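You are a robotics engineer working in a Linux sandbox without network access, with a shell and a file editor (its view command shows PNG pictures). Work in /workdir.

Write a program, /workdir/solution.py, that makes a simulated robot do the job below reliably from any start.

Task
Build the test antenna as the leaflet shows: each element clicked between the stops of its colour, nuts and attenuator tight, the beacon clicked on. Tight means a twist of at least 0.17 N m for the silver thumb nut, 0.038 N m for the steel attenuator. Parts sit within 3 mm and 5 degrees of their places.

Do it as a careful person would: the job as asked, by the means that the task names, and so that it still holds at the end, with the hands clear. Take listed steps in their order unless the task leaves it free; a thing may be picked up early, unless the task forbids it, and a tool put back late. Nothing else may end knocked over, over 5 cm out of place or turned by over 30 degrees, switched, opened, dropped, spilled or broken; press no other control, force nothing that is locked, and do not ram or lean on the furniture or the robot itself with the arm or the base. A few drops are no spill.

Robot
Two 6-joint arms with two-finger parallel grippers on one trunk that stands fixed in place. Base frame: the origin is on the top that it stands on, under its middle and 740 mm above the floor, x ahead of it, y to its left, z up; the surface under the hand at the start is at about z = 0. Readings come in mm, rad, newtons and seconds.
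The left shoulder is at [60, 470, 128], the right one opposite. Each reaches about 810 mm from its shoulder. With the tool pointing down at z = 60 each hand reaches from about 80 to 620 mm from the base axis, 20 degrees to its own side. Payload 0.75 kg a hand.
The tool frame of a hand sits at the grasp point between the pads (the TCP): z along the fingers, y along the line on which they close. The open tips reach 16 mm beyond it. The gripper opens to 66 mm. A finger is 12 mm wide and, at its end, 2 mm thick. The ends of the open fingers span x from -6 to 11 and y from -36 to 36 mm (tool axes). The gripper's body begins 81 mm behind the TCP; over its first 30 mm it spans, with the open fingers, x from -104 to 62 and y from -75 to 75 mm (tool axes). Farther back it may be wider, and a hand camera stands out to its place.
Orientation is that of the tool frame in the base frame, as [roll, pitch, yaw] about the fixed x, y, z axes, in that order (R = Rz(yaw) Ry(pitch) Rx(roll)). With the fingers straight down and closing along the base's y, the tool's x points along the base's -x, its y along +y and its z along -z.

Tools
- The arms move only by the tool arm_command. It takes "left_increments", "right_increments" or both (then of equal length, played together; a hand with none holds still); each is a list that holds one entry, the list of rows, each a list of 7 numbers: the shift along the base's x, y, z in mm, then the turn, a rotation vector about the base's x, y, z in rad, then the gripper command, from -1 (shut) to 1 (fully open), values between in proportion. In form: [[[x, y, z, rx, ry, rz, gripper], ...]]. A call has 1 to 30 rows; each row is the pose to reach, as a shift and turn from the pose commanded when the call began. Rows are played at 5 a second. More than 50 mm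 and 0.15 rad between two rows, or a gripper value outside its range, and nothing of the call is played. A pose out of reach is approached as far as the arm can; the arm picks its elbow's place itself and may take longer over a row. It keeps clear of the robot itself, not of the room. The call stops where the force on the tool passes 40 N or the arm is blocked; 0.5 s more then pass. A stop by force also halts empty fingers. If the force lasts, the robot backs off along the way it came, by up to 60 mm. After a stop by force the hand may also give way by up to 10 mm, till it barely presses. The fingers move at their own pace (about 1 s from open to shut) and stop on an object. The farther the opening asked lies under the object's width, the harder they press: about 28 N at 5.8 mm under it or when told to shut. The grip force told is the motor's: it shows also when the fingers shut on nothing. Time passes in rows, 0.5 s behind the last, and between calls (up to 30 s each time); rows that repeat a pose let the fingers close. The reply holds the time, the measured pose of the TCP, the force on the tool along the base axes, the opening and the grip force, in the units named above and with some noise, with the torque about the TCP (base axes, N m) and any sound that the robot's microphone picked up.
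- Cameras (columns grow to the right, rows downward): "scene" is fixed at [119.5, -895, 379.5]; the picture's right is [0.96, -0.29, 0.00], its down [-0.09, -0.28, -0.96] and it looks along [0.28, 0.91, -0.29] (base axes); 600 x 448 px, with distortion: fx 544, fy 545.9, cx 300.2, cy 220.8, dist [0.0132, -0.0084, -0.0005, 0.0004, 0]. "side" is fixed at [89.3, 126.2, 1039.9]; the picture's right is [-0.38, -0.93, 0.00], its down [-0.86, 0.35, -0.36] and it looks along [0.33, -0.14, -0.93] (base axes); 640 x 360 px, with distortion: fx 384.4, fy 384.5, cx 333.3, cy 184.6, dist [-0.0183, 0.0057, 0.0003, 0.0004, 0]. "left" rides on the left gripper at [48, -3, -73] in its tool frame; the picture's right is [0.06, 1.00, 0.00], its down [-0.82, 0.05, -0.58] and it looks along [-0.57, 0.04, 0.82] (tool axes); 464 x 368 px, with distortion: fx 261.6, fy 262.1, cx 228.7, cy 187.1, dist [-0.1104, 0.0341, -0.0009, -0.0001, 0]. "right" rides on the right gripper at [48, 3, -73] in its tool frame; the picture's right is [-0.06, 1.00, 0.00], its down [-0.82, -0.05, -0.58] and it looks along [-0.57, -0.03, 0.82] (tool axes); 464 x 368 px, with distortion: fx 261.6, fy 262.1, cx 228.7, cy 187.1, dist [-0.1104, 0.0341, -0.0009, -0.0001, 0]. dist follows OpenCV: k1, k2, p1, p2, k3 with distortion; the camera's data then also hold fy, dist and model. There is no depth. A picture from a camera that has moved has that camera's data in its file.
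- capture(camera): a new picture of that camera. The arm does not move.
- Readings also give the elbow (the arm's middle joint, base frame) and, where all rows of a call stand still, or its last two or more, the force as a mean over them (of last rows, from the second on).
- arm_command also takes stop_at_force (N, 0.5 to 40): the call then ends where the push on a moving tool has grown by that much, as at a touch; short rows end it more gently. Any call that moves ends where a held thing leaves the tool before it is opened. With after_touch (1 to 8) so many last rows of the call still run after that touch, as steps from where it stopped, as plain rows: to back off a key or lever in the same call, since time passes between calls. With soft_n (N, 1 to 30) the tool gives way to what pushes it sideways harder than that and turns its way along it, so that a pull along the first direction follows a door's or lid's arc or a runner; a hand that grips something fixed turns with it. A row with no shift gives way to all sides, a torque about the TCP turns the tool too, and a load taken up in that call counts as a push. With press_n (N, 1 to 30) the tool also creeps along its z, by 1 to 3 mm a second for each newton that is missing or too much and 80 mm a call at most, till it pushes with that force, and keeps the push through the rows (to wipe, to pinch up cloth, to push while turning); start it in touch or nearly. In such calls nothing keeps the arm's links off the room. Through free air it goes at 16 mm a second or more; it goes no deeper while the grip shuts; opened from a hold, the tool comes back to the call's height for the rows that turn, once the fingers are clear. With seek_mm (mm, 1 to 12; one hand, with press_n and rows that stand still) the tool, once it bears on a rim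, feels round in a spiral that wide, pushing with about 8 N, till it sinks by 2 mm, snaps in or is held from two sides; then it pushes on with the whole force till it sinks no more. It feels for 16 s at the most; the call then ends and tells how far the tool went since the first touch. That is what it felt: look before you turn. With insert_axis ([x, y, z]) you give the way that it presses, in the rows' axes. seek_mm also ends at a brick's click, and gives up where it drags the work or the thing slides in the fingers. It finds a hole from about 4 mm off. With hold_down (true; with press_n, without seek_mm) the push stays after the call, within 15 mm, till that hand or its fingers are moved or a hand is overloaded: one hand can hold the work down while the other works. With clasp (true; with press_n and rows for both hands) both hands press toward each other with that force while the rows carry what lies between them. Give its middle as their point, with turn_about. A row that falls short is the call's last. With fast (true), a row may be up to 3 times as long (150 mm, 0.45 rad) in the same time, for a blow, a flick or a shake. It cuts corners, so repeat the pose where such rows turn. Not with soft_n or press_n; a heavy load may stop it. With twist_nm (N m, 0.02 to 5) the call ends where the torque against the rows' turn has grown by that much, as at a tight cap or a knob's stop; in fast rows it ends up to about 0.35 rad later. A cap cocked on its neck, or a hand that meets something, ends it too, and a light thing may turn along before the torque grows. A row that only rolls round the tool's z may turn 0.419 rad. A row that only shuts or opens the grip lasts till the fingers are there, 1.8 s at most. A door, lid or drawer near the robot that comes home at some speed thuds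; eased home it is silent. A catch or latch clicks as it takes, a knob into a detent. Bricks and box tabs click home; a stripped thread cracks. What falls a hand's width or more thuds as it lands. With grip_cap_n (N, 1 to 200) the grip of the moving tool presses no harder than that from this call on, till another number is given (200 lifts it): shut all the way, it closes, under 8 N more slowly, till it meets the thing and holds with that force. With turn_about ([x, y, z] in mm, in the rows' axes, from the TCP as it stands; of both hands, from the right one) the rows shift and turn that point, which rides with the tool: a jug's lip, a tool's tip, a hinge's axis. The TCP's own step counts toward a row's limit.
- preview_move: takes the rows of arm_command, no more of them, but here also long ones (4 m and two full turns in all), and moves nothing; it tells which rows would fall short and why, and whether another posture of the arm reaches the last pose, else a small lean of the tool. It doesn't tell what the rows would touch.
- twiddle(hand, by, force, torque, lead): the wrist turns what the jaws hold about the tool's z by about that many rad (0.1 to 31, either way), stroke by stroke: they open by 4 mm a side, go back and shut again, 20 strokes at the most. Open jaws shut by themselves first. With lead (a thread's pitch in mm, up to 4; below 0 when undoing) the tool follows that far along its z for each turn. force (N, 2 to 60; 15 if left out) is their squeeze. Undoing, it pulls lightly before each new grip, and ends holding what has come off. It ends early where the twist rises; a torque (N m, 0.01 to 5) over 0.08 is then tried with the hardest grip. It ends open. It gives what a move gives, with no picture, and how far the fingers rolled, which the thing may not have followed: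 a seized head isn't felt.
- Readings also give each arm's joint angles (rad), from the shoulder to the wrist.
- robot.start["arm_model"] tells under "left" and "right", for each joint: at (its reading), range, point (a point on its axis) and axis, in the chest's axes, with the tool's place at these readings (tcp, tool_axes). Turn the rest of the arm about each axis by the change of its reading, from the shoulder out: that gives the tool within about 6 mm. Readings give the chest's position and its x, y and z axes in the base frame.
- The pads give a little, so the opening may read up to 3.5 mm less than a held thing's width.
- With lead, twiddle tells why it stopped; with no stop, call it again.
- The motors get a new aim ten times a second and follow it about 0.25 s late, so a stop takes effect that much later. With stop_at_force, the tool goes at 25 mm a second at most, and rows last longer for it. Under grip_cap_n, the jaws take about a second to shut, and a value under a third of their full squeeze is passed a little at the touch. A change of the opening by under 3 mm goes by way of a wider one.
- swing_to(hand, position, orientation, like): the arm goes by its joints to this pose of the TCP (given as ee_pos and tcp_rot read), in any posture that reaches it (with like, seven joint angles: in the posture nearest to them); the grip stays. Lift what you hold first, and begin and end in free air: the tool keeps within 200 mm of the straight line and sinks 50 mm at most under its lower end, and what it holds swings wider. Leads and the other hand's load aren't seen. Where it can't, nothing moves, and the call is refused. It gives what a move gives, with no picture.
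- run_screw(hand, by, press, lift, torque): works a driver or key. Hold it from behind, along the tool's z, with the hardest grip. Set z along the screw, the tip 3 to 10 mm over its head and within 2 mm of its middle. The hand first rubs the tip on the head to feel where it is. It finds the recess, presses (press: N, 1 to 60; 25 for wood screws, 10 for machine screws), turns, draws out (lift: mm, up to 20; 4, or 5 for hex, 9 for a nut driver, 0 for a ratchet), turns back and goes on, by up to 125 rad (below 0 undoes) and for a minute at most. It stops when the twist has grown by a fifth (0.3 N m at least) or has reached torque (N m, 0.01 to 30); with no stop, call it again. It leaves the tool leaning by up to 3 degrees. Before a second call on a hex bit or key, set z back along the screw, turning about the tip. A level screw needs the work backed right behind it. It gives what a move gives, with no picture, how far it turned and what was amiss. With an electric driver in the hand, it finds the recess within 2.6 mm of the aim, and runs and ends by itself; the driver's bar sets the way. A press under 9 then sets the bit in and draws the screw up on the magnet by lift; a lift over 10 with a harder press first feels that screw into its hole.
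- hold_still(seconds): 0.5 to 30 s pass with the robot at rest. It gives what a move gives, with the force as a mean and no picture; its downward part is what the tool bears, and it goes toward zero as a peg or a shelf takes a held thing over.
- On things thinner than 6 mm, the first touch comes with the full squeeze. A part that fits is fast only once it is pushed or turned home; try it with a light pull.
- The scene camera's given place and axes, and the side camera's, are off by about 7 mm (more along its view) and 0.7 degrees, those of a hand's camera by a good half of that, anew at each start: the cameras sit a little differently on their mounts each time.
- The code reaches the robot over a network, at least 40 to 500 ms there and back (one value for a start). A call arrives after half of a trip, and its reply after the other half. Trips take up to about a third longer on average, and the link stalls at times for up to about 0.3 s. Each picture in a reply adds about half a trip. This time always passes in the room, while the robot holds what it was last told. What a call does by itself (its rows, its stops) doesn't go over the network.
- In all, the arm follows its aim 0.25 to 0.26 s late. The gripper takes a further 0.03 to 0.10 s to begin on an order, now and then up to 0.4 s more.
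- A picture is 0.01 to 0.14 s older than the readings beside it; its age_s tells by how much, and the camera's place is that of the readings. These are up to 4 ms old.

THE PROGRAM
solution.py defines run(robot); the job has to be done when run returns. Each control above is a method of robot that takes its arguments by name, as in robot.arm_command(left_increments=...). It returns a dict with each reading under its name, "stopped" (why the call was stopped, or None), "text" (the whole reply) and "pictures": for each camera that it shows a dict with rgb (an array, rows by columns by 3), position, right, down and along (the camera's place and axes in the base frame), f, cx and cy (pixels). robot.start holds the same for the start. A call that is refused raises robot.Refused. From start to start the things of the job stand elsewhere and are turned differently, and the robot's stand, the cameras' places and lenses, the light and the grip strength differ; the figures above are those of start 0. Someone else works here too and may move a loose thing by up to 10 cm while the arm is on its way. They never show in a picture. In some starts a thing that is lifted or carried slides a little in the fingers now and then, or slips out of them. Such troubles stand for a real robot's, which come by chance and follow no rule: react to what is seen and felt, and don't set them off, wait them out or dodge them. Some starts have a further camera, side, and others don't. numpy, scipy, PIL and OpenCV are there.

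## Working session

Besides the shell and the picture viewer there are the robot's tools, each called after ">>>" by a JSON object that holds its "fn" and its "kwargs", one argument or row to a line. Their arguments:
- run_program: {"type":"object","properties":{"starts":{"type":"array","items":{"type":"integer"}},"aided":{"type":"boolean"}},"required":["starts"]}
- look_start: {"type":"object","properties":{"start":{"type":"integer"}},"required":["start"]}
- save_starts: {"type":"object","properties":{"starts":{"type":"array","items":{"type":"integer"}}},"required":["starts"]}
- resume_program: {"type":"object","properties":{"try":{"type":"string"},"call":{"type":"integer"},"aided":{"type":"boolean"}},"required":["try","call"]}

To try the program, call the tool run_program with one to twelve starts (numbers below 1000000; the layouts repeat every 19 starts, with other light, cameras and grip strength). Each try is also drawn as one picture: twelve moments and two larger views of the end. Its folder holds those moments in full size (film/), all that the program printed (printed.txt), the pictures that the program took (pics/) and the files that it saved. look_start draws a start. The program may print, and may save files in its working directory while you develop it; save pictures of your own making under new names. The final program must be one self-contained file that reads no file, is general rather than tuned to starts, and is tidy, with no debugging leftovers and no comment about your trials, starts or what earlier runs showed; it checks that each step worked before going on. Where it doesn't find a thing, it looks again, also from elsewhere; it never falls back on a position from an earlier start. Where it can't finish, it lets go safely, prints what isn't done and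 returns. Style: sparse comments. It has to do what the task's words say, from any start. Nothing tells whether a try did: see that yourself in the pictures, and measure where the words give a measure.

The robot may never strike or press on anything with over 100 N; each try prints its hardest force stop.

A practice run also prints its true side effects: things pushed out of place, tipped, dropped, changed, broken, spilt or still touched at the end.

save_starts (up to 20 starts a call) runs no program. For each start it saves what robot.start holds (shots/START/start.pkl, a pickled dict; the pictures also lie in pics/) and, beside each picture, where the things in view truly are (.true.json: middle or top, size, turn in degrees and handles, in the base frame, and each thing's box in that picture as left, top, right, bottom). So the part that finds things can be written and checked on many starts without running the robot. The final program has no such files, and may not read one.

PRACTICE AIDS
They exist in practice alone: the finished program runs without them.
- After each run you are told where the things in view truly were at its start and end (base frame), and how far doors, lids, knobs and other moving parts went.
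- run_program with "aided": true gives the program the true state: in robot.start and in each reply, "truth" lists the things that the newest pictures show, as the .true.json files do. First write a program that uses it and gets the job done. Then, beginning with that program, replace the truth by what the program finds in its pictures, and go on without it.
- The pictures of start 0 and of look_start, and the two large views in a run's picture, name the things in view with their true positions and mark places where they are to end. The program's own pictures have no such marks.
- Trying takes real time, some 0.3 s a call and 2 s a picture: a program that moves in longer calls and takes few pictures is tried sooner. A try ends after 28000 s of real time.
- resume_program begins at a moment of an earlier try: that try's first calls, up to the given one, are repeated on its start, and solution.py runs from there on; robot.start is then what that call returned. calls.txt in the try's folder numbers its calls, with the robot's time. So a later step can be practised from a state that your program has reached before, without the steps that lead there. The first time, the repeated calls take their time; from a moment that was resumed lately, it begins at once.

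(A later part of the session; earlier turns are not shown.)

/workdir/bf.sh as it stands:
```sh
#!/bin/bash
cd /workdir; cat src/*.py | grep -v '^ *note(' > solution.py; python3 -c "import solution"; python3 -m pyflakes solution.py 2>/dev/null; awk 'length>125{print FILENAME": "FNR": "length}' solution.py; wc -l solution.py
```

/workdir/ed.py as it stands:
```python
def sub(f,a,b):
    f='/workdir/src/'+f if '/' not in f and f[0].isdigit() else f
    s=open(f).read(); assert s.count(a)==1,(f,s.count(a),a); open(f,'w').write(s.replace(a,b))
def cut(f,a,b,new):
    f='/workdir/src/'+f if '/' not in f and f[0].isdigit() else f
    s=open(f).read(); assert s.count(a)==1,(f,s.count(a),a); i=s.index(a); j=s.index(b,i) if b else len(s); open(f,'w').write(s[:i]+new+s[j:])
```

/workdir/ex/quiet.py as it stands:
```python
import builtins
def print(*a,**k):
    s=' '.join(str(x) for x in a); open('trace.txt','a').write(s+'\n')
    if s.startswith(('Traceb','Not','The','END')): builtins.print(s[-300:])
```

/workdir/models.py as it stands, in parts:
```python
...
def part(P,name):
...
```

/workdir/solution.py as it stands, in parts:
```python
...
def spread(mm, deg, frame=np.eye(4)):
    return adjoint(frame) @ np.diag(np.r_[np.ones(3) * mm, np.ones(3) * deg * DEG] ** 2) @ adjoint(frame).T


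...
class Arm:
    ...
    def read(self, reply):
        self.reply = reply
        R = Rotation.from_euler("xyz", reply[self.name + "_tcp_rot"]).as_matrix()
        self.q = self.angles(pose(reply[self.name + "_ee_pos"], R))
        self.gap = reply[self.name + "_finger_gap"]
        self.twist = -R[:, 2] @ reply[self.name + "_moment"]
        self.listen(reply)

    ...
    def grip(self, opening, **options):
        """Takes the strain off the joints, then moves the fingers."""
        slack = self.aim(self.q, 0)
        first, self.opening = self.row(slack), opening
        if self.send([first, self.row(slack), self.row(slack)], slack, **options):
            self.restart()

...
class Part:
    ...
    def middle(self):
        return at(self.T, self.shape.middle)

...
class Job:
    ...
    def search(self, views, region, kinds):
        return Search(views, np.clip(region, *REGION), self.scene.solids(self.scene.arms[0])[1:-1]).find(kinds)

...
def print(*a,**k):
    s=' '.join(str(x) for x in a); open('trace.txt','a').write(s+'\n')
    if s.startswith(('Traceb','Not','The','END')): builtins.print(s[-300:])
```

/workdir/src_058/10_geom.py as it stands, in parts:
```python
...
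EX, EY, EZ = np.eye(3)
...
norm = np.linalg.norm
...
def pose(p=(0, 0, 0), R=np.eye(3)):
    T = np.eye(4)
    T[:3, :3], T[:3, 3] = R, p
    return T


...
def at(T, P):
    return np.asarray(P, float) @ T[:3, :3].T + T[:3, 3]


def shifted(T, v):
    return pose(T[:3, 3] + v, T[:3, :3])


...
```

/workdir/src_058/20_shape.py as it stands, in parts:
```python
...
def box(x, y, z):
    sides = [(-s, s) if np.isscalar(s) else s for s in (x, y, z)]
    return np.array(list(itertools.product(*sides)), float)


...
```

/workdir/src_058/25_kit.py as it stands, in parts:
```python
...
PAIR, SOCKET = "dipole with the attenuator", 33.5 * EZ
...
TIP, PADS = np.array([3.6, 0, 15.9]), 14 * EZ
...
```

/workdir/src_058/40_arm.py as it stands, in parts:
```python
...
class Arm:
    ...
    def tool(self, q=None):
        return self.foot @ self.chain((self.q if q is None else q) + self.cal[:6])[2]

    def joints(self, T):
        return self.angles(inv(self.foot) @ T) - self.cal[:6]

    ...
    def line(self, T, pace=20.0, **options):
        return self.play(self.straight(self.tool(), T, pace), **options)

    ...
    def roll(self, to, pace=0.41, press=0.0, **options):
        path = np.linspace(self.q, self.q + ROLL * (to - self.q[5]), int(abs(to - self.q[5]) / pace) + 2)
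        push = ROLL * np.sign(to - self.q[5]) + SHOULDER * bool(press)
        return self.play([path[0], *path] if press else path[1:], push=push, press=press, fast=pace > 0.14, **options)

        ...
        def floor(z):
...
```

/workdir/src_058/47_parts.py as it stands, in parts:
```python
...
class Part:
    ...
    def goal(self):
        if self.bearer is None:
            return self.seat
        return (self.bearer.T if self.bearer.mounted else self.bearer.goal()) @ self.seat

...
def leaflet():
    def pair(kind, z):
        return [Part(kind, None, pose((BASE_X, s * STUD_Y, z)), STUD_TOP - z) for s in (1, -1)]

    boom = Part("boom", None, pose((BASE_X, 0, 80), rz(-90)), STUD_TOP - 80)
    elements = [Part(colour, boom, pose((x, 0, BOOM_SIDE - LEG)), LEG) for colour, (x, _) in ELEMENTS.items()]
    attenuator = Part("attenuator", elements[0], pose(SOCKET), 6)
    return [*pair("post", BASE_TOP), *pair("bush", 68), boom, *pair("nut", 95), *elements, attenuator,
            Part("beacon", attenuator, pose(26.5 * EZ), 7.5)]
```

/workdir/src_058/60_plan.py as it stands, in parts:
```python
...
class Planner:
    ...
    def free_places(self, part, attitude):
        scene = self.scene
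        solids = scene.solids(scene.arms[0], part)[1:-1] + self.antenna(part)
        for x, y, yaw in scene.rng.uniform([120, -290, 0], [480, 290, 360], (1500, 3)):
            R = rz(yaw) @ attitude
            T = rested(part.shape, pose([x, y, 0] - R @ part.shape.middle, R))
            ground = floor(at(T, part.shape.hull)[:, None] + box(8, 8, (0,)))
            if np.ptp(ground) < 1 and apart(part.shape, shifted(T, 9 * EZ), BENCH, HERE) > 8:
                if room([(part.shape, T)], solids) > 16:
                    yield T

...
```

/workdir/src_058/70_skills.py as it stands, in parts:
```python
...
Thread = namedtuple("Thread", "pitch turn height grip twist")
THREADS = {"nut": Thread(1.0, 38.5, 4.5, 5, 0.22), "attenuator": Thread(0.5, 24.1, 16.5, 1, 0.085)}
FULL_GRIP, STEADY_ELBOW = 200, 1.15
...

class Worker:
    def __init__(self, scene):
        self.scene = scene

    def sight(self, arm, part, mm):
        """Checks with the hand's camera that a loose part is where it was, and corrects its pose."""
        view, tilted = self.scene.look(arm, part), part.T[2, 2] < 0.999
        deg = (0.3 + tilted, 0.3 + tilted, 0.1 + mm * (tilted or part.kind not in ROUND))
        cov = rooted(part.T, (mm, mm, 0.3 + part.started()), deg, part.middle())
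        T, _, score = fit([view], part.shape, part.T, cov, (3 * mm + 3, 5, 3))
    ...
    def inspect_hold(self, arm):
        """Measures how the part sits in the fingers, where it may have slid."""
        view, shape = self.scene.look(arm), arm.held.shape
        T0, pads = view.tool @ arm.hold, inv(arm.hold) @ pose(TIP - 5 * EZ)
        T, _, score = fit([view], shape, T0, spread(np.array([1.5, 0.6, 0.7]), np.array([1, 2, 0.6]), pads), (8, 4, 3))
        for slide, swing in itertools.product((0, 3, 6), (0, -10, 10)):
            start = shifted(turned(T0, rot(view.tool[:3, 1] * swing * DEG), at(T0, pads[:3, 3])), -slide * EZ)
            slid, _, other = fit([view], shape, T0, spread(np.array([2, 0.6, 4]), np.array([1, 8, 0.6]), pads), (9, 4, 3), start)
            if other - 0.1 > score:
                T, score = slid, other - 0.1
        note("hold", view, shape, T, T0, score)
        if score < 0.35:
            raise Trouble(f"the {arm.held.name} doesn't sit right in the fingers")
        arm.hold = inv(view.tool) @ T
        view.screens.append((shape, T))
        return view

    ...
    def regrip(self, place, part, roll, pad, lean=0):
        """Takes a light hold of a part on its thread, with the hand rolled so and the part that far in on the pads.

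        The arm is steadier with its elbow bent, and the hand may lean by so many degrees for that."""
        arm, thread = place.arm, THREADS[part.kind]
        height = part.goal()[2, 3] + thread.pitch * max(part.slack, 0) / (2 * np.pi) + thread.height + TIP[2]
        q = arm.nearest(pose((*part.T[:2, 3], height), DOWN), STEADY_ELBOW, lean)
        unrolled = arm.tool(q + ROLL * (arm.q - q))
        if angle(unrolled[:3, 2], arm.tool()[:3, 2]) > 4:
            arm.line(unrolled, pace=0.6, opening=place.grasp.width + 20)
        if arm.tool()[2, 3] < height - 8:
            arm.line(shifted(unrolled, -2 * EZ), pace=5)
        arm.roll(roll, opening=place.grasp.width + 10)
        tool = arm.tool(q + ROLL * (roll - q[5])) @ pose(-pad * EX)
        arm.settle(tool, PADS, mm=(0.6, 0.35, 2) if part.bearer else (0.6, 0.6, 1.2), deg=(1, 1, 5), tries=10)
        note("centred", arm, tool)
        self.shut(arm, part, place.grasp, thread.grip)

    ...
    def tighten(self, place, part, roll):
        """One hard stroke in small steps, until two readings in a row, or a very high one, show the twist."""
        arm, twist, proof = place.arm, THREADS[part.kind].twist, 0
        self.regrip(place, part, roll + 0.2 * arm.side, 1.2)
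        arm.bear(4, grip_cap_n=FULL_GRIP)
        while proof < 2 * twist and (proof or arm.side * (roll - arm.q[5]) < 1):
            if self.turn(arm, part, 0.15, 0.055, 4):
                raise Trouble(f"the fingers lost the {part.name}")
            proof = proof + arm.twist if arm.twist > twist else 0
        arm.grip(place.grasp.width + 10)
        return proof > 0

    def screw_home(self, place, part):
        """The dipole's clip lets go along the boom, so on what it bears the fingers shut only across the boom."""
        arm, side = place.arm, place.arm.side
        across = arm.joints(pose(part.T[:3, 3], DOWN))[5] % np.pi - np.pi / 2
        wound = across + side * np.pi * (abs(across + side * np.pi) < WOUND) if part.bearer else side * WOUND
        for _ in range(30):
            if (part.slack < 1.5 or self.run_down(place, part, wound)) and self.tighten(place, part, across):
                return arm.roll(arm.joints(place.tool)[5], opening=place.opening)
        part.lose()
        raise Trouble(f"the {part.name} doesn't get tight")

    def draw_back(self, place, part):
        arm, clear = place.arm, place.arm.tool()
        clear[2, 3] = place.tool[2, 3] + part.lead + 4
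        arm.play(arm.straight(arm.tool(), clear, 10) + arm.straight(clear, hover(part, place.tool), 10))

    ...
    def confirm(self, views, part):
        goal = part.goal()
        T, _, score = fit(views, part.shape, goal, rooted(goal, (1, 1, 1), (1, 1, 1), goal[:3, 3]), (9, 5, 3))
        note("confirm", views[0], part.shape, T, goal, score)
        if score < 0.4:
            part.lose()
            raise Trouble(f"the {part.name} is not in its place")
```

View /workdir/v/m.png

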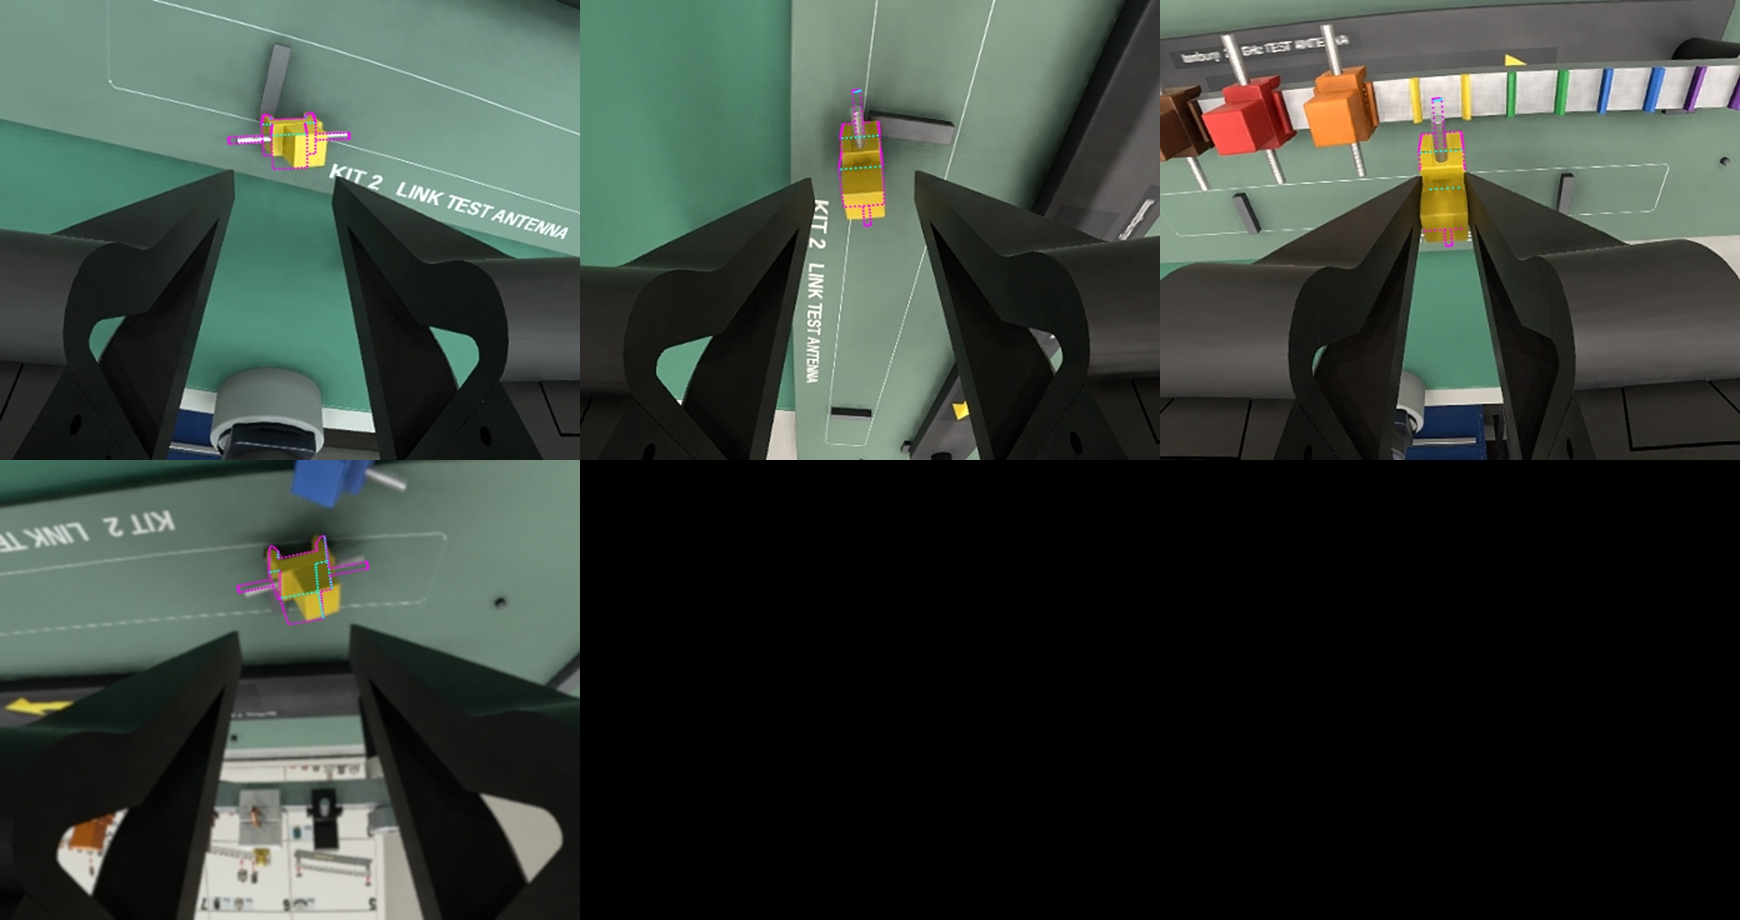

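```bash
cd /workdir && python3 - <<'E'
from ed import *
sub('src/60_plan.py',"ground = floor(at(T, part.shape.hull)[:, None] + box(8, 8, (0,)))","ground = floor(at(T, part.shape.probes)[:, None] + box((-8, 0, 8), (-8, 0, 8), (0,)))")
f='src/70_skills.py'
sub(f,'Thread(1.0, 38.5, 4.5, 5, 0.22)','Thread(1.0, 38.5, 5.2, 5, 0.22)')
sub(f,'''class Worker:
''','''def sunk(arm, part):
    """Whether the fingertips have slid so far down a screwed part that they may catch on what is under it."""
    return at(arm.tool(), TIP)[2] - part.goal()[2, 3] < (8 if part.bearer else 1.6)


class Worker:
''')
sub(f,'''        if arm.tool()[2, 3] < height - 8:
            arm.line(shifted(unrolled, -2 * EZ), pace=5)
''','''        if sunk(arm, part):
            arm.line(shifted(unrolled, (-2 if part.bearer else 1) * EZ), pace=5)
''')
sub(f,'''        while proof < 2 * twist and (proof or arm.side * (roll - arm.q[5]) < 1):
''','''        while proof < 2 * twist and (proof or arm.side * (roll - arm.q[5]) < 1) and not sunk(arm, part):
''')
sub(f,'''            proof = proof + arm.twist if arm.twist > twist else 0
''','''            proof = proof + arm.twist if arm.twist > twist and not sunk(arm, part) else 0
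''')
sub(f,'''                return arm.roll(arm.joints(place.tool)[5], opening=place.opening)
''','''                arm.line(shifted(arm.tool(), 8 * EZ), pace=5, opening=place.opening)
                return arm.roll(arm.joints(place.tool)[5])
''')
sub(f,"clear[2, 3] = place.tool[2, 3] + part.lead + 4","clear[2, 3] = max(clear[2, 3], place.tool[2, 3] + part.lead + 4)")
sub('src/47_parts.py','pose(SOCKET), 6)','pose(SOCKET), 7)')
E
./bf.sh; grep -n "def tighten" -A14 src/70_skills.py
```

```text
solution.py: 1526: 129
1948 solution.py
199:    def tighten(self, place, part, roll):
200-        """One hard stroke in small steps, until two readings in a row, or a very high one, show the twist."""
201-        arm, twist, proof = place.arm, THREADS[part.kind].twist, 0
202-        self.regrip(place, part, roll + 0.2 * arm.side, 1.2)
203-        arm.bear(4, grip_cap_n=FULL_GRIP)
204-        while proof < 2 * twist and (proof or arm.side * (roll - arm.q[5]) < 1) and not sunk(arm, part):
205-            if self.turn(arm, part, 0.15, 0.055, 4):
206-                raise Trouble(f"the fingers lost the {part.name}")
207-            proof = proof + arm.twist if arm.twist > twist and not sunk(arm, part) else 0
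208-        arm.grip(place.grasp.width + 10)
209-        return proof > 0
210-
211-    def screw_home(self, place, part):
212-        """The dipole's clip lets go along the boom, so on what it bears the fingers shut only across the boom."""
213-        arm, side = place.arm, place.arm.side
```

```bash
cd /workdir && sed -n '781,786p' runs/058_start320/calls.txt | cut -c1-260; python3 - <<'E'
from ed import *
sub('src/70_skills.py','''        for slide, swing in itertools.product((0, 3, 6), (0, -10, 10)):
''','''        loose = spread(np.array([2, 0.6, 4]), np.array([1, 8, 0.6]), pads)
        for slide, swing in itertools.product((0, 3, 6), (0, -10, 10)):
''')
sub('src/70_skills.py','T0, spread(np.array([2, 0.6, 4]), np.array([1, 8, 0.6]), pads), (9, 4, 3), start)','T0, loose, (9, 4, 3), start)')
E
./bf.sh; python3 - <<'E'
import ast,collections,re
s=open('/workdir/solution.py').read(); t=ast.parse(s)
load=collections.Counter(); store=set()
for n in ast.walk(t):
    if isinstance(n,ast.Name): (load.update([n.id]) if isinstance(n.ctx,ast.Load) else store.add(n.id))
    if isinstance(n,ast.Attribute): (load.update([n.attr]) if isinstance(n.ctx,ast.Load) else store.add(n.attr))
    if isinstance(n,(ast.FunctionDef,ast.ClassDef)): store.add(n.name)
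print([x for x in store if not load[x]])
for f in ast.walk(t):
    if isinstance(f,ast.FunctionDef):
        L={n.id for n in ast.walk(f) if isinstance(n,ast.Name) and isinstance(n.ctx,ast.Load)}
        S={n.id for n in ast.walk(f) if isinstance(n,ast.Name) and isinstance(n.ctx,ast.Store)}|{a.arg for a in f.args.args}
        u=S-L-{'_','self'}
        if u: print(f.name,u)
print(re.findall(r'\n\n\n\n',s).__len__(), [l for l in s.split('\n') if re.search(r'open\(|note|pickle|truth|imwrite',l)])
E
grep -n "#" solution.py | cut -c1-140
```

```text
781 1288.3 s arm_command
782 1289.8 s arm_command
783 1292.3 s arm_command
784 1293.7 s arm_command
785 1295.4 s arm_command
786 1295.4 s capture
1949 solution.py
['value', 'run', '_', '__init__']
scan {'value'}
confirm {'T'}
take {'value'}
0 []
14:# ---------------------------------------------------------------- geometry (mm, poses are 4 x 4)
100:# ---------------------------------------------------------------- solids
218:# ---------------------------------------------------------------- the kit, in the bench's frame
220:# Per material: range of log brightness, log(R/G), log(B/G), spread along and across that hue.
237:# Per element: the middle of its stops along the boom, and its length.
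301:# The tray, the bin and its heap, the leaflet's prop, the wall.
315:# The fingers' rail, the camera, the bracket opposite, the wrist.
325:# ---------------------------------------------------------------- pictures
466:# ---------------------------------------------------------------- an arm
589:    # ---- moves
731:    # ---- pictures
837:# ---------------------------------------------------------------- finding parts
1083:# ---------------------------------------------------------------- the leaflet's steps, and ways to hold each part
1086:# Per kind, where to hold it: direction, height of the fingertips, width, and the steepest grasp that can mount it.
1158:# ---------------------------------------------------------------- the scene: room to move, places to look from
1190:    # ---- travel
1261:    # ---- looking
1350:# ---------------------------------------------------------------- planning grasps
1485:# ---------------------------------------------------------------- handling parts
1487:# Per screwed part: the turn (rad) that runs it home, the fingertips' height and grip for that, and the final twist.
1757:# ---------------------------------------------------------------- the job
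```

```bash
cd /workdir && grep -h " confirm " runs/0{42,46,49,58}_*/trace.txt | python3 -c "
import sys,numpy as np
np.set_printoptions(suppress=True,linewidth=200)
a=np.array([[float(l.split()[2])]+[float(x) for x in (l.split()[3]+','+l.split()[5]).split(',')] for l in sys.stdin]); a=np.c_[a,np.linalg.norm(a[:,1:4],axis=1)]; print(len(a)); print(np.percentile(a,[0,0.5,1,5,50,95,99,99.5,100],axis=0).round(2))"
```

```text
923
[[ 0.62 -2.6  -2.   -2.3  -2.2  -1.6  -2.    0.1 ]
 [ 0.68 -1.6  -1.64 -1.8  -1.8  -1.34 -1.54  0.16]
 [ 0.7  -1.58 -1.58 -1.58 -1.76 -1.3  -1.4   0.22]
 [ 0.75 -1.1  -1.2  -1.   -1.2  -1.   -0.8   0.36]
 [ 0.85 -0.1  -0.1   0.    0.   -0.1   0.    0.93]
 [ 0.94  1.    1.1   1.    1.3   0.8   1.    1.88]
 [ 0.95  1.78  1.6   1.48  1.8   1.4   2.08  2.44]
 [ 0.95  1.9   1.74  1.6   1.9   1.64  2.3   2.58]
 [ 0.97  2.4   2.7   1.8   2.5   2.1   3.    3.2 ]]
```

```bash
cd /workdir && python3 - <<'E'
from ed import *
f='src/70_skills.py'
sub(f,"        if score < 0.4:\n","        if score < 0.4 or norm(at(T, part.shape.middle) - part.middle()) > 5:\n")
sub(f,'''        arm.grip(place.grasp.width + 10)
        return proof > 0
''','''        if proof:
            print(f"The {part.name} is tight at {arm.twist:.2f} N m.")
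        arm.grip(place.grasp.width + 10)
        return proof > 0
''')
E
sed -i "s/'The','END'/'The ant','END'/" ex/quiet.py; ./bf.sh; cp solution.py final_059.py; ./bd.sh; rm -rf src_059; cp -r src src_059
```

```text
1951 solution.py
```

>>> {"fn": "run_program", "kwargs": {
  "starts": [307,308,309,310,312,313,314,315,330,321,322,325]
}}

```text
start 307: the program ran to its end; ended at 1411 s after 742 calls; force stops 0; side effects: none; picture: runs/059_start307/film.png
truly, at the start (base frame, mm): aluminium boom middle [273.0, -60.0, 24.0], turned -90.0 degrees; black post middle [191.0, 93.0, 23.0], turned 42.0 degrees; cream bush middle [678.0, 201.0, 6.0], turned -173.0 degrees; black post middle [127.0, -220.0, 23.0], turned -174.0 degrees; cream bush middle [237.0, -152.0, 14.0], turned 30.0 degrees; silver thumb nut middle [295.0, 176.0, 15.0], turned -90.0 degrees; silver thumb nut middle [309.0, -281.0, 15.0], turned -2.0 degrees; black reflector middle [514.0, -408.0, 16.0], turned 107.0 degrees; white dipole middle [503.0, 210.0, 20.0], turned 78.0 degrees; brown director middle [261.0, -346.0, 24.0], turned -57.0 degrees; red director middle [482.0, 7.0, 24.0], turned 19.0 degrees; orange director middle [452.0, -208.0, 24.0], turned 18.0 degrees; yellow director middle [247.0, 191.0, 24.0], turned 37.0 degrees; green director middle [187.0, -360.0, 16.0], turned -129.0 degrees; blue director middle [186.0, 179.0, 16.0], turned -6.0 degrees; purple director middle [406.0, 282.0, 24.0], turned -51.0 degrees
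truly, at the end (base frame, mm): aluminium boom middle [365.0, -61.0, 89.0], turned -90.0 degrees; black post middle [366.0, 115.0, 45.0], turned 158.0 degrees; cream bush middle [365.0, 116.0, 74.0], turned -97.0 degrees; black post middle [366.0, -236.0, 45.0], turned 51.0 degrees; cream bush middle [365.0, -237.0, 74.0], turned 90.0 degrees; silver thumb nut middle [366.0, 116.0, 102.0], turned 125.0 degrees; silver thumb nut middle [365.0, -236.0, 102.0], turned 79.0 degrees; black reflector middle [365.0, 77.0, 102.0], turned 90.0 degrees; white dipole middle [365.0, 41.0, 105.0], turned 90.0 degrees; brown director middle [365.0, 3.0, 102.0], turned 91.0 degrees; red director middle [365.0, -31.0, 102.0], turned 90.0 degrees; orange director middle [365.0, -65.0, 102.0], turned -89.0 degrees; yellow director middle [365.0, -99.0, 102.0], turned 91.0 degrees; green director middle [365.0, -133.0, 102.0], turned -89.0 degrees; blue director middle [365.0, -167.0, 102.0], turned -88.0 degrees; purple director middle [364.0, -201.0, 102.0], turned -88.0 degrees
The antenna is built.
END real 2783 calls 742 t1411 cpu 316

start 308: the program ran to its end; ended at 1341 s after 772 calls; force stops 0; side effects: none; picture: runs/059_start308/film.png
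truly, at the start (base frame, mm): aluminium boom middle [273.0, -60.0, 24.0], turned -90.0 degrees; black post middle [470.0, 70.0, 31.0], turned -128.0 degrees; cream bush middle [425.0, 176.0, 14.0], turned -27.0 degrees; black post middle [161.0, -41.0, 23.0], turned -150.0 degrees; cream bush middle [238.0, -133.0, 14.0], turned 8.0 degrees; silver thumb nut middle [312.0, 173.0, 15.0], turned -63.0 degrees; silver thumb nut middle [295.0, -296.0, 15.0], turned -90.0 degrees; black reflector middle [503.0, -344.0, 16.0], turned -95.0 degrees; white dipole middle [508.0, 267.0, 22.0], turned 130.0 degrees; brown director middle [339.0, -360.0, 24.0], turned 120.0 degrees; red director middle [194.0, 153.0, 7.0], turned -25.0 degrees; orange director middle [508.0, -415.0, 16.0], turned -114.0 degrees; yellow director middle [194.0, 235.0, 16.0], turned -150.0 degrees; green director middle [203.0, -318.0, 16.0], turned -149.0 degrees; blue director middle [530.0, 188.0, 16.0], turned 101.0 degrees; purple director middle [212.0, -15.0, 20.0], turned 140.0 degrees
truly, at the end (base frame, mm): aluminium boom middle [364.0, -60.0, 89.0], turned -90.0 degrees; black post middle [364.0, 117.0, 45.0], turned -98.0 degrees; cream bush middle [364.0, 116.0, 74.0], turned 165.0 degrees; black post middle [364.0, -235.0, 45.0], turned 165.0 degrees; cream bush middle [365.0, -236.0, 74.0], turned 77.0 degrees; silver thumb nut middle [365.0, 116.0, 102.0], turned 3.0 degrees; silver thumb nut middle [365.0, -236.0, 102.0], turned -116.0 degrees; black reflector middle [364.0, 78.0, 102.0], turned -90.0 degrees; white dipole middle [364.0, 42.0, 105.0], turned 90.0 degrees; brown director middle [364.0, 4.0, 102.0], turned -90.0 degrees; red director middle [364.0, -30.0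, 102.0], turned 91.0 degrees; orange director middle [364.0, -64.0, 102.0], turned -90.0 degrees; yellow director middle [364.0, -98.0, 102.0], turned 92.0 degrees; green director middle [364.0, -132.0, 102.0], turned 88.0 degrees; blue director middle [364.0, -166.0, 102.0], turned -90.0 degrees; purple director middle [364.0, -200.0, 102.0], turned -89.0 degrees
The antenna is built.
END real 2771 calls 772 t1341 cpu 340

start 309: the program ran to its end; ended at 1356 s after 758 calls; force stops 0; side effects: none; picture: runs/059_start309/film.png
truly, at the start (base frame, mm): aluminium boom middle [273.0, -10.0, 24.0], turned -90.0 degrees; black post middle [626.0, 288.0, 23.0], turned -82.0 degrees; cream bush middle [472.0, 168.0, 14.0], turned -106.0 degrees; black post middle [466.0, -300.0, 31.0], turned 178.0 degrees; cream bush middle [149.0, -213.0, 6.0], turned 148.0 degrees; silver thumb nut middle [312.0, 144.0, 15.0], turned -1.0 degrees; silver thumb nut middle [305.0, -257.0, 15.0], turned 76.0 degrees; black reflector middle [177.0, -287.0, 16.0], turned -174.0 degrees; white dipole middle [499.0, 260.0, 20.0], turned -13.0 degrees; brown director middle [389.0, -351.0, 24.0], turned 36.0 degrees; red director middle [190.0, 338.0, 16.0], turned -171.0 degrees; orange director middle [496.0, -124.0, 16.0], turned -168.0 degrees; yellow director middle [185.0, 208.0, 16.0], turned -39.0 degrees; green director middle [166.0, -154.0, 16.0], turned 165.0 degrees; blue director middle [240.0, 293.0, 24.0], turned -106.0 degrees; purple director middle [182.0, 126.0, 16.0], turned 167.0 degrees
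truly, at the end (base frame, mm): aluminium boom middle [365.0, -10.0, 89.0], turned -90.0 degrees; black post middle [366.0, 165.0, 45.0], turned -6.0 degrees; cream bush middle [365.0, 165.0, 74.0], turned -159.0 degrees; black post middle [365.0, -186.0, 45.0], turned 52.0 degrees; cream bush middle [366.0, -186.0, 74.0], turned -144.0 degrees; silver thumb nut middle [365.0, 166.0, 102.0], turned -153.0 degrees; silver thumb nut middle [365.0, -186.0, 102.0], turned 74.0 degrees; black reflector middle [365.0, 128.0, 102.0], turned -89.0 degrees; white dipole middle [365.0, 92.0, 105.0], turned 90.0 degrees; brown director middle [365.0, 54.0, 102.0], turned 91.0 degrees; red director middle [365.0, 20.0, 102.0], turned 91.0 degrees; orange director middle [365.0, -14.0, 102.0], turned -92.0 degrees; yellow director middle [364.0, -48.0, 102.0], turned -89.0 degrees; green director middle [364.0, -82.0, 102.0], turned -91.0 degrees; blue director middle [364.0, -116.0, 102.0], turned 90.0 degrees; purple director middle [364.0, -150.0, 102.0], turned 88.0 degrees
The antenna is built.
END real 2440 calls 758 t1356 cpu 182

start 310: the program ran to its end; ended at 1514 s after 731 calls; force stops 0; side effects: none; picture: runs/059_start310/film.png
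truly, at the start (base frame, mm): aluminium boom middle [273.0, -60.0, 24.0], turned -90.0 degrees; black post middle [383.0, 188.0, 31.0], turned 33.0 degrees; cream bush middle [490.0, 72.0, 12.0], turned 86.0 degrees; black post middle [159.0, -71.0, 23.0], turned 126.0 degrees; cream bush middle [139.0, -26.0, 6.0], turned 15.0 degrees; silver thumb nut middle [295.0, 176.0, 15.0], turned -90.0 degrees; silver thumb nut middle [295.0, -296.0, 15.0], turned -90.0 degrees; black reflector middle [207.0, -269.0, 16.0], turned 107.0 degrees; white dipole middle [199.0, 240.0, 20.0], turned -26.0 degrees; brown director middle [375.0, -333.0, 24.0], turned -89.0 degrees; red director middle [258.0, 231.0, 24.0], turned 26.0 degrees; orange director middle [184.0, -320.0, 16.0], turned 94.0 degrees; yellow director middle [501.0, 275.0, 16.0], turned 92.0 degrees; green director middle [507.0, -65.0, 7.0], turned -140.0 degrees; blue director middle [200.0, 82.0, 16.0], turned -116.0 degrees; purple director middle [466.0, 194.0, 24.0], turned 123.0 degrees
truly, at the end (base frame, mm): aluminium boom middle [365.0, -61.0, 89.0], turned -90.0 degrees; black post middle [366.0, 116.0, 45.0], turned -72.0 degrees; cream bush middle [366.0, 116.0, 74.0], turned 133.0 degrees; black post middle [365.0, -236.0, 45.0], turned -159.0 degrees; cream bush middle [364.0, -237.0, 74.0], turned -45.0 degrees; silver thumb nut middle [366.0, 116.0, 102.0], turned 177.0 degrees; silver thumb nut middle [365.0, -236.0, 102.0], turned 3.0 degrees; black reflector middle [365.0, 77.0, 102.0], turned -92.0 degrees; white dipole middle [365.0, 41.0, 105.0], turned -90.0 degrees; brown director middle [365.0, 3.0, 102.0], turned 91.0 degrees; red director middle [365.0, -31.0, 102.0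], turned -89.0 degrees; orange director middle [365.0, -65.0, 102.0], turned -89.0 degrees; yellow director middle [365.0, -99.0, 102.0], turned 91.0 degrees; green director middle [365.0, -133.0, 102.0], turned 89.0 degrees; blue director middle [364.0, -167.0, 102.0], turned -89.0 degrees; purple director middle [364.0, -201.0, 102.0], turned 92.0 degrees
The antenna is built.
END real 2929 calls 731 t1514 cpu 371

start 312: the program ran to its end; ended at 1452 s after 809 calls; force stops 0; side effects: none; picture: runs/059_start312/film.png
truly, at the start (base frame, mm): aluminium boom middle [273.0, 40.0, 24.0], turned -90.0 degrees; black post middle [306.0, 98.0, 31.0], turned -174.0 degrees; cream bush middle [369.0, 400.0, 14.0], turned -16.0 degrees; black post middle [235.0, -238.0, 31.0], turned -72.0 degrees; cream bush middle [163.0, -291.0, 6.0], turned -170.0 degrees; silver thumb nut middle [293.0, 292.0, 15.0], turned 25.0 degrees; silver thumb nut middle [279.0, -180.0, 15.0], turned 126.0 degrees; black reflector middle [404.0, -218.0, 24.0], turned -20.0 degrees; white dipole middle [521.0, 324.0, 20.0], turned -16.0 degrees; brown director middle [530.0, -286.0, 16.0], turned -141.0 degrees; red director middle [209.0, 141.0, 16.0], turned 76.0 degrees; orange director middle [433.0, -78.0, 24.0], turned -26.0 degrees; yellow director middle [198.0, 191.0, 16.0], turned 71.0 degrees; green director middle [177.0, -148.0, 16.0], turned -45.0 degrees; blue director middle [510.0, 192.0, 7.0], turned -174.0 degrees; purple director middle [413.0, 330.0, 24.0], turned 121.0 degrees
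truly, at the end (base frame, mm): aluminium boom middle [365.0, 40.0, 89.0], turned -90.0 degrees; black post middle [365.0, 216.0, 45.0], turned -173.0 degrees; cream bush middle [366.0, 215.0, 74.0], turned 16.0 degrees; black post middle [365.0, -136.0, 45.0], turned 153.0 degrees; cream bush middle [366.0, -136.0, 74.0], turned -66.0 degrees; silver thumb nut middle [366.0, 216.0, 102.0], turned -48.0 degrees; silver thumb nut middle [365.0, -136.0, 102.0], turned -35.0 degrees; black reflector middle [365.0, 178.0, 102.0], turned -89.0 degrees; white dipole middle [365.0, 142.0, 105.0], turned -90.0 degrees; brown director middle [365.0, 104.0, 102.0], turned 90.0 degrees; red director middle [365.0, 70.0, 102.0], turned -90.0 degrees; orange director middle [365.0, 36.0, 102.0], turned 90.0 degrees; yellow director middle [365.0, 2.0, 102.0], turned -90.0 degrees; green director middle [365.0, -32.0, 102.0], turned 89.0 degrees; blue director middle [365.0, -66.0, 102.0], turned -92.0 degrees; purple director middle [365.0, -100.0, 102.0], turned 89.0 degrees
The antenna is built.
END real 2983 calls 809 t1452 cpu 326

start 313: the program ran to its end; ended at 1601 s after 843 calls; force stops 0; side effects: none; picture: runs/059_start313/film.png
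truly, at the start (base frame, mm): aluminium boom middle [273.0, 40.0, 24.0], turned -90.0 degrees; black post middle [65.0, 266.0, 23.0], turned -78.0 degrees; cream bush middle [179.0, 72.0, 6.0], turned 116.0 degrees; black post middle [142.0, -125.0, 23.0], turned -91.0 degrees; cream bush middle [416.0, -325.0, 14.0], turned -87.0 degrees; silver thumb nut middle [306.0, 122.0, 15.0], turned 176.0 degrees; silver thumb nut middle [295.0, -196.0, 15.0], turned -90.0 degrees; black reflector middle [484.0, -255.0, 24.0], turned -24.0 degrees; white dipole middle [440.0, 330.0, 28.0], turned -171.0 degrees; brown director middle [211.0, -72.0, 20.0], turned -97.0 degrees; red director middle [491.0, 230.0, 20.0], turned -89.0 degrees; orange director middle [477.0, 53.0, 24.0], turned -18.0 degrees; yellow director middle [518.0, 342.0, 16.0], turned 95.0 degrees; green director middle [445.0, -139.0, 24.0], turned 75.0 degrees; blue director middle [176.0, 258.0, 16.0], turned 150.0 degrees; purple director middle [240.0, 220.0, 24.0], turned 171.0 degrees
truly, at the end (base frame, mm): aluminium boom middle [364.0, 38.0, 89.0], turned -90.0 degrees; black post middle [366.0, 215.0, 45.0], turned -30.0 degrees; cream bush middle [365.0, 215.0, 74.0], turned 148.0 degrees; black post middle [364.0, -137.0, 45.0], turned 128.0 degrees; cream bush middle [365.0, -137.0, 74.0], turned 125.0 degrees; silver thumb nut middle [366.0, 215.0, 102.0], turned 89.0 degrees; silver thumb nut middle [365.0, -137.0, 102.0], turned 149.0 degrees; black reflector middle [365.0, 176.0, 102.0], turned -91.0 degrees; white dipole middle [365.0, 140.0, 105.0], turned -90.0 degrees; brown director middle [365.0, 102.0, 102.0], turned 88.0 degrees; red director middle [364.0, 68.0,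 102.0], turned -90.0 degrees; orange director middle [364.0, 34.0, 102.0], turned 91.0 degrees; yellow director middle [364.0, 0.0, 102.0], turned -89.0 degrees; green director middle [364.0, -34.0, 102.0], turned 91.0 degrees; blue director middle [364.0, -68.0, 102.0], turned 90.0 degrees; purple director middle [364.0, -102.0, 102.0], turned -89.0 degrees
The antenna is built.
END real 2925 calls 843 t1601 cpu 196

start 314: the program ran to its end; ended at 1374 s after 768 calls; force stops 0; side effects: none; picture: runs/059_start314/film.png
truly, at the start (base frame, mm): aluminium boom middle [215.0, -14.0, 17.0], turned 104.0 degrees; black post middle [441.0, 66.0, 31.0], turned 104.0 degrees; cream bush middle [441.0, -46.0, 14.0], turned 31.0 degrees; black post middle [385.0, -287.0, 31.0], turned -29.0 degrees; cream bush middle [476.0, -277.0, 14.0], turned 29.0 degrees; silver thumb nut middle [295.0, 176.0, 15.0], turned -90.0 degrees; silver thumb nut middle [277.0, -279.0, 15.0], turned -95.0 degrees; black reflector middle [305.0, -424.0, 24.0], turned -86.0 degrees; white dipole middle [352.0, 286.0, 28.0], turned -27.0 degrees; brown director middle [337.0, -335.0, 24.0], turned 84.0 degrees; red director middle [346.0, 199.0, 24.0], turned 175.0 degrees; orange director middle [234.0, -379.0, 24.0], turned 178.0 degrees; yellow director middle [407.0, 260.0, 25.0], turned 0.0 degrees; green director middle [192.0, -357.0, 16.0], turned -4.0 degrees; blue director middle [169.0, 236.0, 16.0], turned 170.0 degrees; purple director middle [513.0, 206.0, 16.0], turned -59.0 degrees
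truly, at the end (base frame, mm): aluminium boom middle [364.0, -60.0, 89.0], turned -90.0 degrees; black post middle [365.0, 116.0, 45.0], turned 90.0 degrees; cream bush middle [365.0, 117.0, 74.0], turned -28.0 degrees; black post middle [364.0, -236.0, 45.0], turned -90.0 degrees; cream bush middle [364.0, -237.0, 74.0], turned -77.0 degrees; silver thumb nut middle [365.0, 116.0, 102.0], turned -64.0 degrees; silver thumb nut middle [364.0, -236.0, 102.0], turned -15.0 degrees; black reflector middle [364.0, 78.0, 102.0], turned 90.0 degrees; white dipole middle [364.0, 42.0, 105.0], turned -90.0 degrees; brown director middle [364.0, 4.0, 102.0], turned -91.0 degrees; red director middle [364.0, -30.0, 102.0], turned -89.0 degrees; orange director middle [364.0, -64.0, 102.0], turned -89.0 degrees; yellow director middle [364.0, -98.0, 102.0], turned 91.0 degrees; green director middle [364.0, -132.0, 102.0], turned 90.0 degrees; blue director middle [364.0, -166.0, 102.0], turned -89.0 degrees; purple director middle [364.0, -200.0, 102.0], turned 91.0 degrees
The antenna is built.
END real 2436 calls 768 t1374 cpu 175

start 315: the program ran to its end; ended at 1651 s after 868 calls; force stops 0; side effects: none; picture: runs/059_start315/film.png
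truly, at the start (base frame, mm): aluminium boom middle [225.0, -52.0, 18.0], turned 113.0 degrees; black post middle [507.0, -30.0, 15.0], turned 85.0 degrees; cream bush middle [360.0, 176.0, 14.0], turned -90.0 degrees; black post middle [348.0, -360.0, 31.0], turned 148.0 degrees; cream bush middle [567.0, -337.0, 6.0], turned -178.0 degrees; silver thumb nut middle [295.0, 176.0, 15.0], turned -90.0 degrees; silver thumb nut middle [315.0, -249.0, 15.0], turned 173.0 degrees; black reflector middle [431.0, -201.0, 24.0], turned 11.0 degrees; white dipole middle [523.0, 215.0, 20.0], turned -47.0 degrees; brown director middle [531.0, -409.0, 16.0], turned -157.0 degrees; red director middle [407.0, 225.0, 24.0], turned -71.0 degrees; orange director middle [509.0, -261.0, 7.0], turned 165.0 degrees; yellow director middle [461.0, 294.0, 24.0], turned -75.0 degrees; green director middle [186.0, -359.0, 16.0], turned -1.0 degrees; blue director middle [423.0, 54.0, 24.0], turned -1.0 degrees; purple director middle [238.0, 179.0, 24.0], turned -127.0 degrees
truly, at the end (base frame, mm): aluminium boom middle [365.0, -60.0, 89.0], turned -90.0 degrees; black post middle [366.0, 116.0, 45.0], turned -127.0 degrees; cream bush middle [365.0, 116.0, 74.0], turned 60.0 degrees; black post middle [365.0, -236.0, 45.0], turned -168.0 degrees; cream bush middle [365.0, -236.0, 74.0], turned -41.0 degrees; silver thumb nut middle [365.0, 116.0, 102.0], turned -2.0 degrees; silver thumb nut middle [366.0, -236.0, 102.0], turned -165.0 degrees; black reflector middle [365.0, 78.0, 102.0], turned -89.0 degrees; white dipole middle [365.0, 42.0, 105.0], turned -90.0 degrees; brown director middle [365.0, 4.0, 102.0], turned -91.0 degrees; red director middle [365.0, -30.0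, 102.0], turned 91.0 degrees; orange director middle [365.0, -64.0, 102.0], turned 91.0 degrees; yellow director middle [365.0, -98.0, 102.0], turned 91.0 degrees; green director middle [365.0, -132.0, 102.0], turned 90.0 degrees; blue director middle [365.0, -166.0, 102.0], turned 92.0 degrees; purple director middle [366.0, -200.0, 102.0], turned -89.0 degrees
The antenna is built.
END real 2857 calls 868 t1651 cpu 278

start 330: the program ran to its end; ended at 1613 s after 797 calls; force stops 0; side effects: none; picture: runs/059_start330/film.png
truly, at the start (base frame, mm): aluminium boom middle [273.0, -60.0, 24.0], turned -90.0 degrees; black post middle [478.0, 35.0, 31.0], turned -81.0 degrees; cream bush middle [165.0, 141.0, 6.0], turned -122.0 degrees; black post middle [191.0, -326.0, 23.0], turned -44.0 degrees; cream bush middle [462.0, -185.0, 14.0], turned -178.0 degrees; silver thumb nut middle [299.0, 158.0, 15.0], turned 11.0 degrees; silver thumb nut middle [280.0, -282.0, 15.0], turned 87.0 degrees; black reflector middle [529.0, -331.0, 16.0], turned -115.0 degrees; white dipole middle [418.0, 284.0, 28.0], turned 125.0 degrees; brown director middle [185.0, -397.0, 16.0], turned -147.0 degrees; red director middle [183.0, 183.0, 7.0], turned 49.0 degrees; orange director middle [175.0, -252.0, 16.0], turned 60.0 degrees; yellow director middle [508.0, 206.0, 16.0], turned -91.0 degrees; green director middle [421.0, -317.0, 24.0], turned 171.0 degrees; blue director middle [349.0, 221.0, 24.0], turned -44.0 degrees; purple director middle [207.0, 289.0, 16.0], turned 36.0 degrees
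truly, at the end (base frame, mm): aluminium boom middle [365.0, -59.0, 89.0], turned -90.0 degrees; black post middle [365.0, 116.0, 45.0], turned -136.0 degrees; cream bush middle [365.0, 117.0, 74.0], turned -158.0 degrees; black post middle [364.0, -235.0, 45.0], turned -133.0 degrees; cream bush middle [364.0, -236.0, 74.0], turned -15.0 degrees; silver thumb nut middle [365.0, 116.0, 102.0], turned -89.0 degrees; silver thumb nut middle [365.0, -236.0, 102.0], turned -12.0 degrees; black reflector middle [365.0, 79.0, 102.0], turned 91.0 degrees; white dipole middle [365.0, 43.0, 105.0], turned -90.0 degrees; brown director middle [365.0, 5.0, 102.0], turned 90.0 degrees; red director middle [365.0, -29.0, 102.0], turned 91.0 degrees; orange director middle [365.0, -63.0, 102.0], turned 91.0 degrees; yellow director middle [365.0, -97.0, 102.0], turned -89.0 degrees; green director middle [365.0, -131.0, 102.0], turned -89.0 degrees; blue director middle [365.0, -165.0, 102.0], turned -91.0 degrees; purple director middle [365.0, -199.0, 102.0], turned 89.0 degrees
The antenna is built.
END real 2933 calls 797 t1613 cpu 342

start 321: the program ran to its end; ended at 1409 s after 838 calls; force stops 0; side effects: none; picture: runs/059_start321/film.png
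truly, at the start (base frame, mm): aluminium boom middle [273.0, -110.0, 24.0], turned -90.0 degrees; black post middle [116.0, -3.0, 23.0], turned -67.0 degrees; cream bush middle [231.0, 128.0, 14.0], turned 38.0 degrees; black post middle [463.0, -230.0, 31.0], turned -47.0 degrees; cream bush middle [394.0, -350.0, 14.0], turned 0.0 degrees; silver thumb nut middle [295.0, 126.0, 15.0], turned -90.0 degrees; silver thumb nut middle [305.0, -340.0, 16.0], turned 56.0 degrees; black reflector middle [463.0, -397.0, 24.0], turned -171.0 degrees; white dipole middle [549.0, 211.0, 20.0], turned 44.0 degrees; brown director middle [436.0, -288.0, 24.0], turned 28.0 degrees; red director middle [473.0, -36.0, 24.0], turned 5.0 degrees; orange director middle [219.0, -419.0, 19.0], turned -107.0 degrees; yellow director middle [457.0, 40.0, 24.0], turned 96.0 degrees; green director middle [526.0, -449.0, 16.0], turned 118.0 degrees; blue director middle [343.0, 179.0, 24.0], turned 95.0 degrees; purple director middle [192.0, -62.0, 16.0], turned 58.0 degrees
truly, at the end (base frame, mm): aluminium boom middle [365.0, -109.0, 89.0], turned -90.0 degrees; black post middle [365.0, 66.0, 45.0], turned -7.0 degrees; cream bush middle [365.0, 67.0, 74.0], turned 173.0 degrees; black post middle [365.0, -286.0, 45.0], turned 52.0 degrees; cream bush middle [365.0, -286.0, 74.0], turned 45.0 degrees; silver thumb nut middle [365.0, 66.0, 102.0], turned -28.0 degrees; silver thumb nut middle [365.0, -286.0, 102.0], turned 91.0 degrees; black reflector middle [366.0, 29.0, 102.0], turned -90.0 degrees; white dipole middle [366.0, -7.0, 105.0], turned 90.0 degrees; brown director middle [366.0, -45.0, 102.0], turned -90.0 degrees; red director middle [366.0, -79.0, 102.0],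 turned -89.0 degrees; orange director middle [365.0, -113.0, 102.0], turned 90.0 degrees; yellow director middle [365.0, -147.0, 102.0], turned 91.0 degrees; green director middle [365.0, -181.0, 102.0], turned 89.0 degrees; blue director middle [365.0, -215.0, 102.0], turned 91.0 degrees; purple director middle [365.0, -249.0, 102.0], turned -88.0 degrees
The antenna is built.
END real 2628 calls 838 t1409 cpu 188

start 322: the program ran to its end; ended at 1545 s after 856 calls; force stops 0; side effects: none; picture: runs/059_start322/film.png
truly, at the start (base frame, mm): aluminium boom middle [188.0, -63.0, 14.0], turned 100.0 degrees; black post middle [456.0, -15.0, 31.0], turned -134.0 degrees; cream bush middle [293.0, 64.0, 14.0], turned 123.0 degrees; black post middle [262.0, -183.0, 31.0], turned 122.0 degrees; cream bush middle [281.0, -255.0, 14.0], turned -91.0 degrees; silver thumb nut middle [295.0, 126.0, 15.0], turned -90.0 degrees; silver thumb nut middle [295.0, -346.0, 15.0], turned -90.0 degrees; black reflector middle [182.0, -330.0, 16.0], turned -20.0 degrees; white dipole middle [438.0, 138.0, 28.0], turned 114.0 degrees; brown director middle [368.0, -396.0, 24.0], turned -63.0 degrees; red director middle [534.0, 142.0, 16.0], turned -65.0 degrees; orange director middle [239.0, -334.0, 24.0], turned -120.0 degrees; yellow director middle [176.0, 216.0, 16.0], turned 79.0 degrees; green director middle [240.0, -448.0, 24.0], turned 4.0 degrees; blue director middle [293.0, -81.0, 24.0], turned -72.0 degrees; purple director middle [304.0, 175.0, 24.0], turned -128.0 degrees
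truly, at the end (base frame, mm): aluminium boom middle [365.0, -111.0, 89.0], turned -90.0 degrees; black post middle [366.0, 65.0, 45.0], turned -99.0 degrees; cream bush middle [365.0, 65.0, 74.0], turned -144.0 degrees; black post middle [365.0, -286.0, 45.0], turned 98.0 degrees; cream bush middle [365.0, -286.0, 74.0], turned 180.0 degrees; silver thumb nut middle [365.0, 66.0, 102.0], turned -41.0 degrees; silver thumb nut middle [365.0, -286.0, 102.0], turned -53.0 degrees; black reflector middle [366.0, 27.0, 102.0], turned 91.0 degrees; white dipole middle [366.0, -9.0, 105.0], turned 90.0 degrees; brown director middle [366.0, -47.0, 102.0], turned 91.0 degrees; red director middle [365.0, -81.0, 102.0], turned 90.0 degrees; orange director middle [365.0, -115.0, 102.0], turned 90.0 degrees; yellow director middle [365.0, -149.0, 102.0], turned 89.0 degrees; green director middle [365.0, -183.0, 102.0], turned 91.0 degrees; blue director middle [365.0, -217.0, 102.0], turned -90.0 degrees; purple director middle [365.0, -251.0, 102.0], turned -89.0 degrees
The antenna is built.
END real 3073 calls 856 t1545 cpu 321

start 325: the program ran to its end; ended at 1420 s after 764 calls; force stops 0; side effects: none; picture: runs/059_start325/film.png
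truly, at the start (base frame, mm): aluminium boom middle [273.0, -110.0, 24.0], turned -90.0 degrees; black post middle [168.0, 3.0, 23.0], turned 12.0 degrees; cream bush middle [113.0, -44.0, 6.0], turned -111.0 degrees; black post middle [382.0, -352.0, 31.0], turned 123.0 degrees; cream bush middle [131.0, -154.0, 6.0], turned -127.0 degrees; silver thumb nut middle [306.0, 114.0, 15.0], turned -136.0 degrees; silver thumb nut middle [295.0, -346.0, 15.0], turned -90.0 degrees; black reflector middle [434.0, -460.0, 24.0], turned 66.0 degrees; white dipole middle [196.0, 234.0, 20.0], turned -22.0 degrees; brown director middle [499.0, -278.0, 20.0], turned -82.0 degrees; red director middle [529.0, 154.0, 16.0], turned 10.0 degrees; orange director middle [500.0, -397.0, 16.0], turned -176.0 degrees; yellow director middle [194.0, 143.0, 16.0], turned 7.0 degrees; green director middle [236.0, -424.0, 24.0], turned 1.0 degrees; blue director middle [359.0, 253.0, 24.0], turned -115.0 degrees; purple director middle [240.0, 126.0, 24.0], turned 34.0 degrees
truly, at the end (base frame, mm): aluminium boom middle [365.0, -110.0, 89.0], turned -90.0 degrees; black post middle [365.0, 67.0, 45.0], turned 71.0 degrees; cream bush middle [366.0, 66.0, 74.0], turned -83.0 degrees; black post middle [365.0, -285.0, 45.0], turned 138.0 degrees; cream bush middle [366.0, -286.0, 74.0], turned -172.0 degrees; silver thumb nut middle [365.0, 66.0, 102.0], turned -11.0 degrees; silver thumb nut middle [365.0, -286.0, 102.0], turned -98.0 degrees; black reflector middle [364.0, 28.0, 102.0], turned 90.0 degrees; white dipole middle [365.0, -8.0, 105.0], turned -90.0 degrees; brown director middle [365.0, -46.0, 102.0], turned -90.0 degrees; red director middle [365.0, -80.0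, 102.0], turned -90.0 degrees; orange director middle [365.0, -114.0, 102.0], turned -90.0 degrees; yellow director middle [365.0, -148.0, 102.0], turned -89.0 degrees; green director middle [365.0, -182.0, 102.0], turned 91.0 degrees; blue director middle [365.0, -216.0, 102.0], turned -90.0 degrees; purple director middle [365.0, -250.0, 102.0], turned -92.0 degrees
The antenna is built.
END real 2530 calls 764 t1420 cpu 194
```

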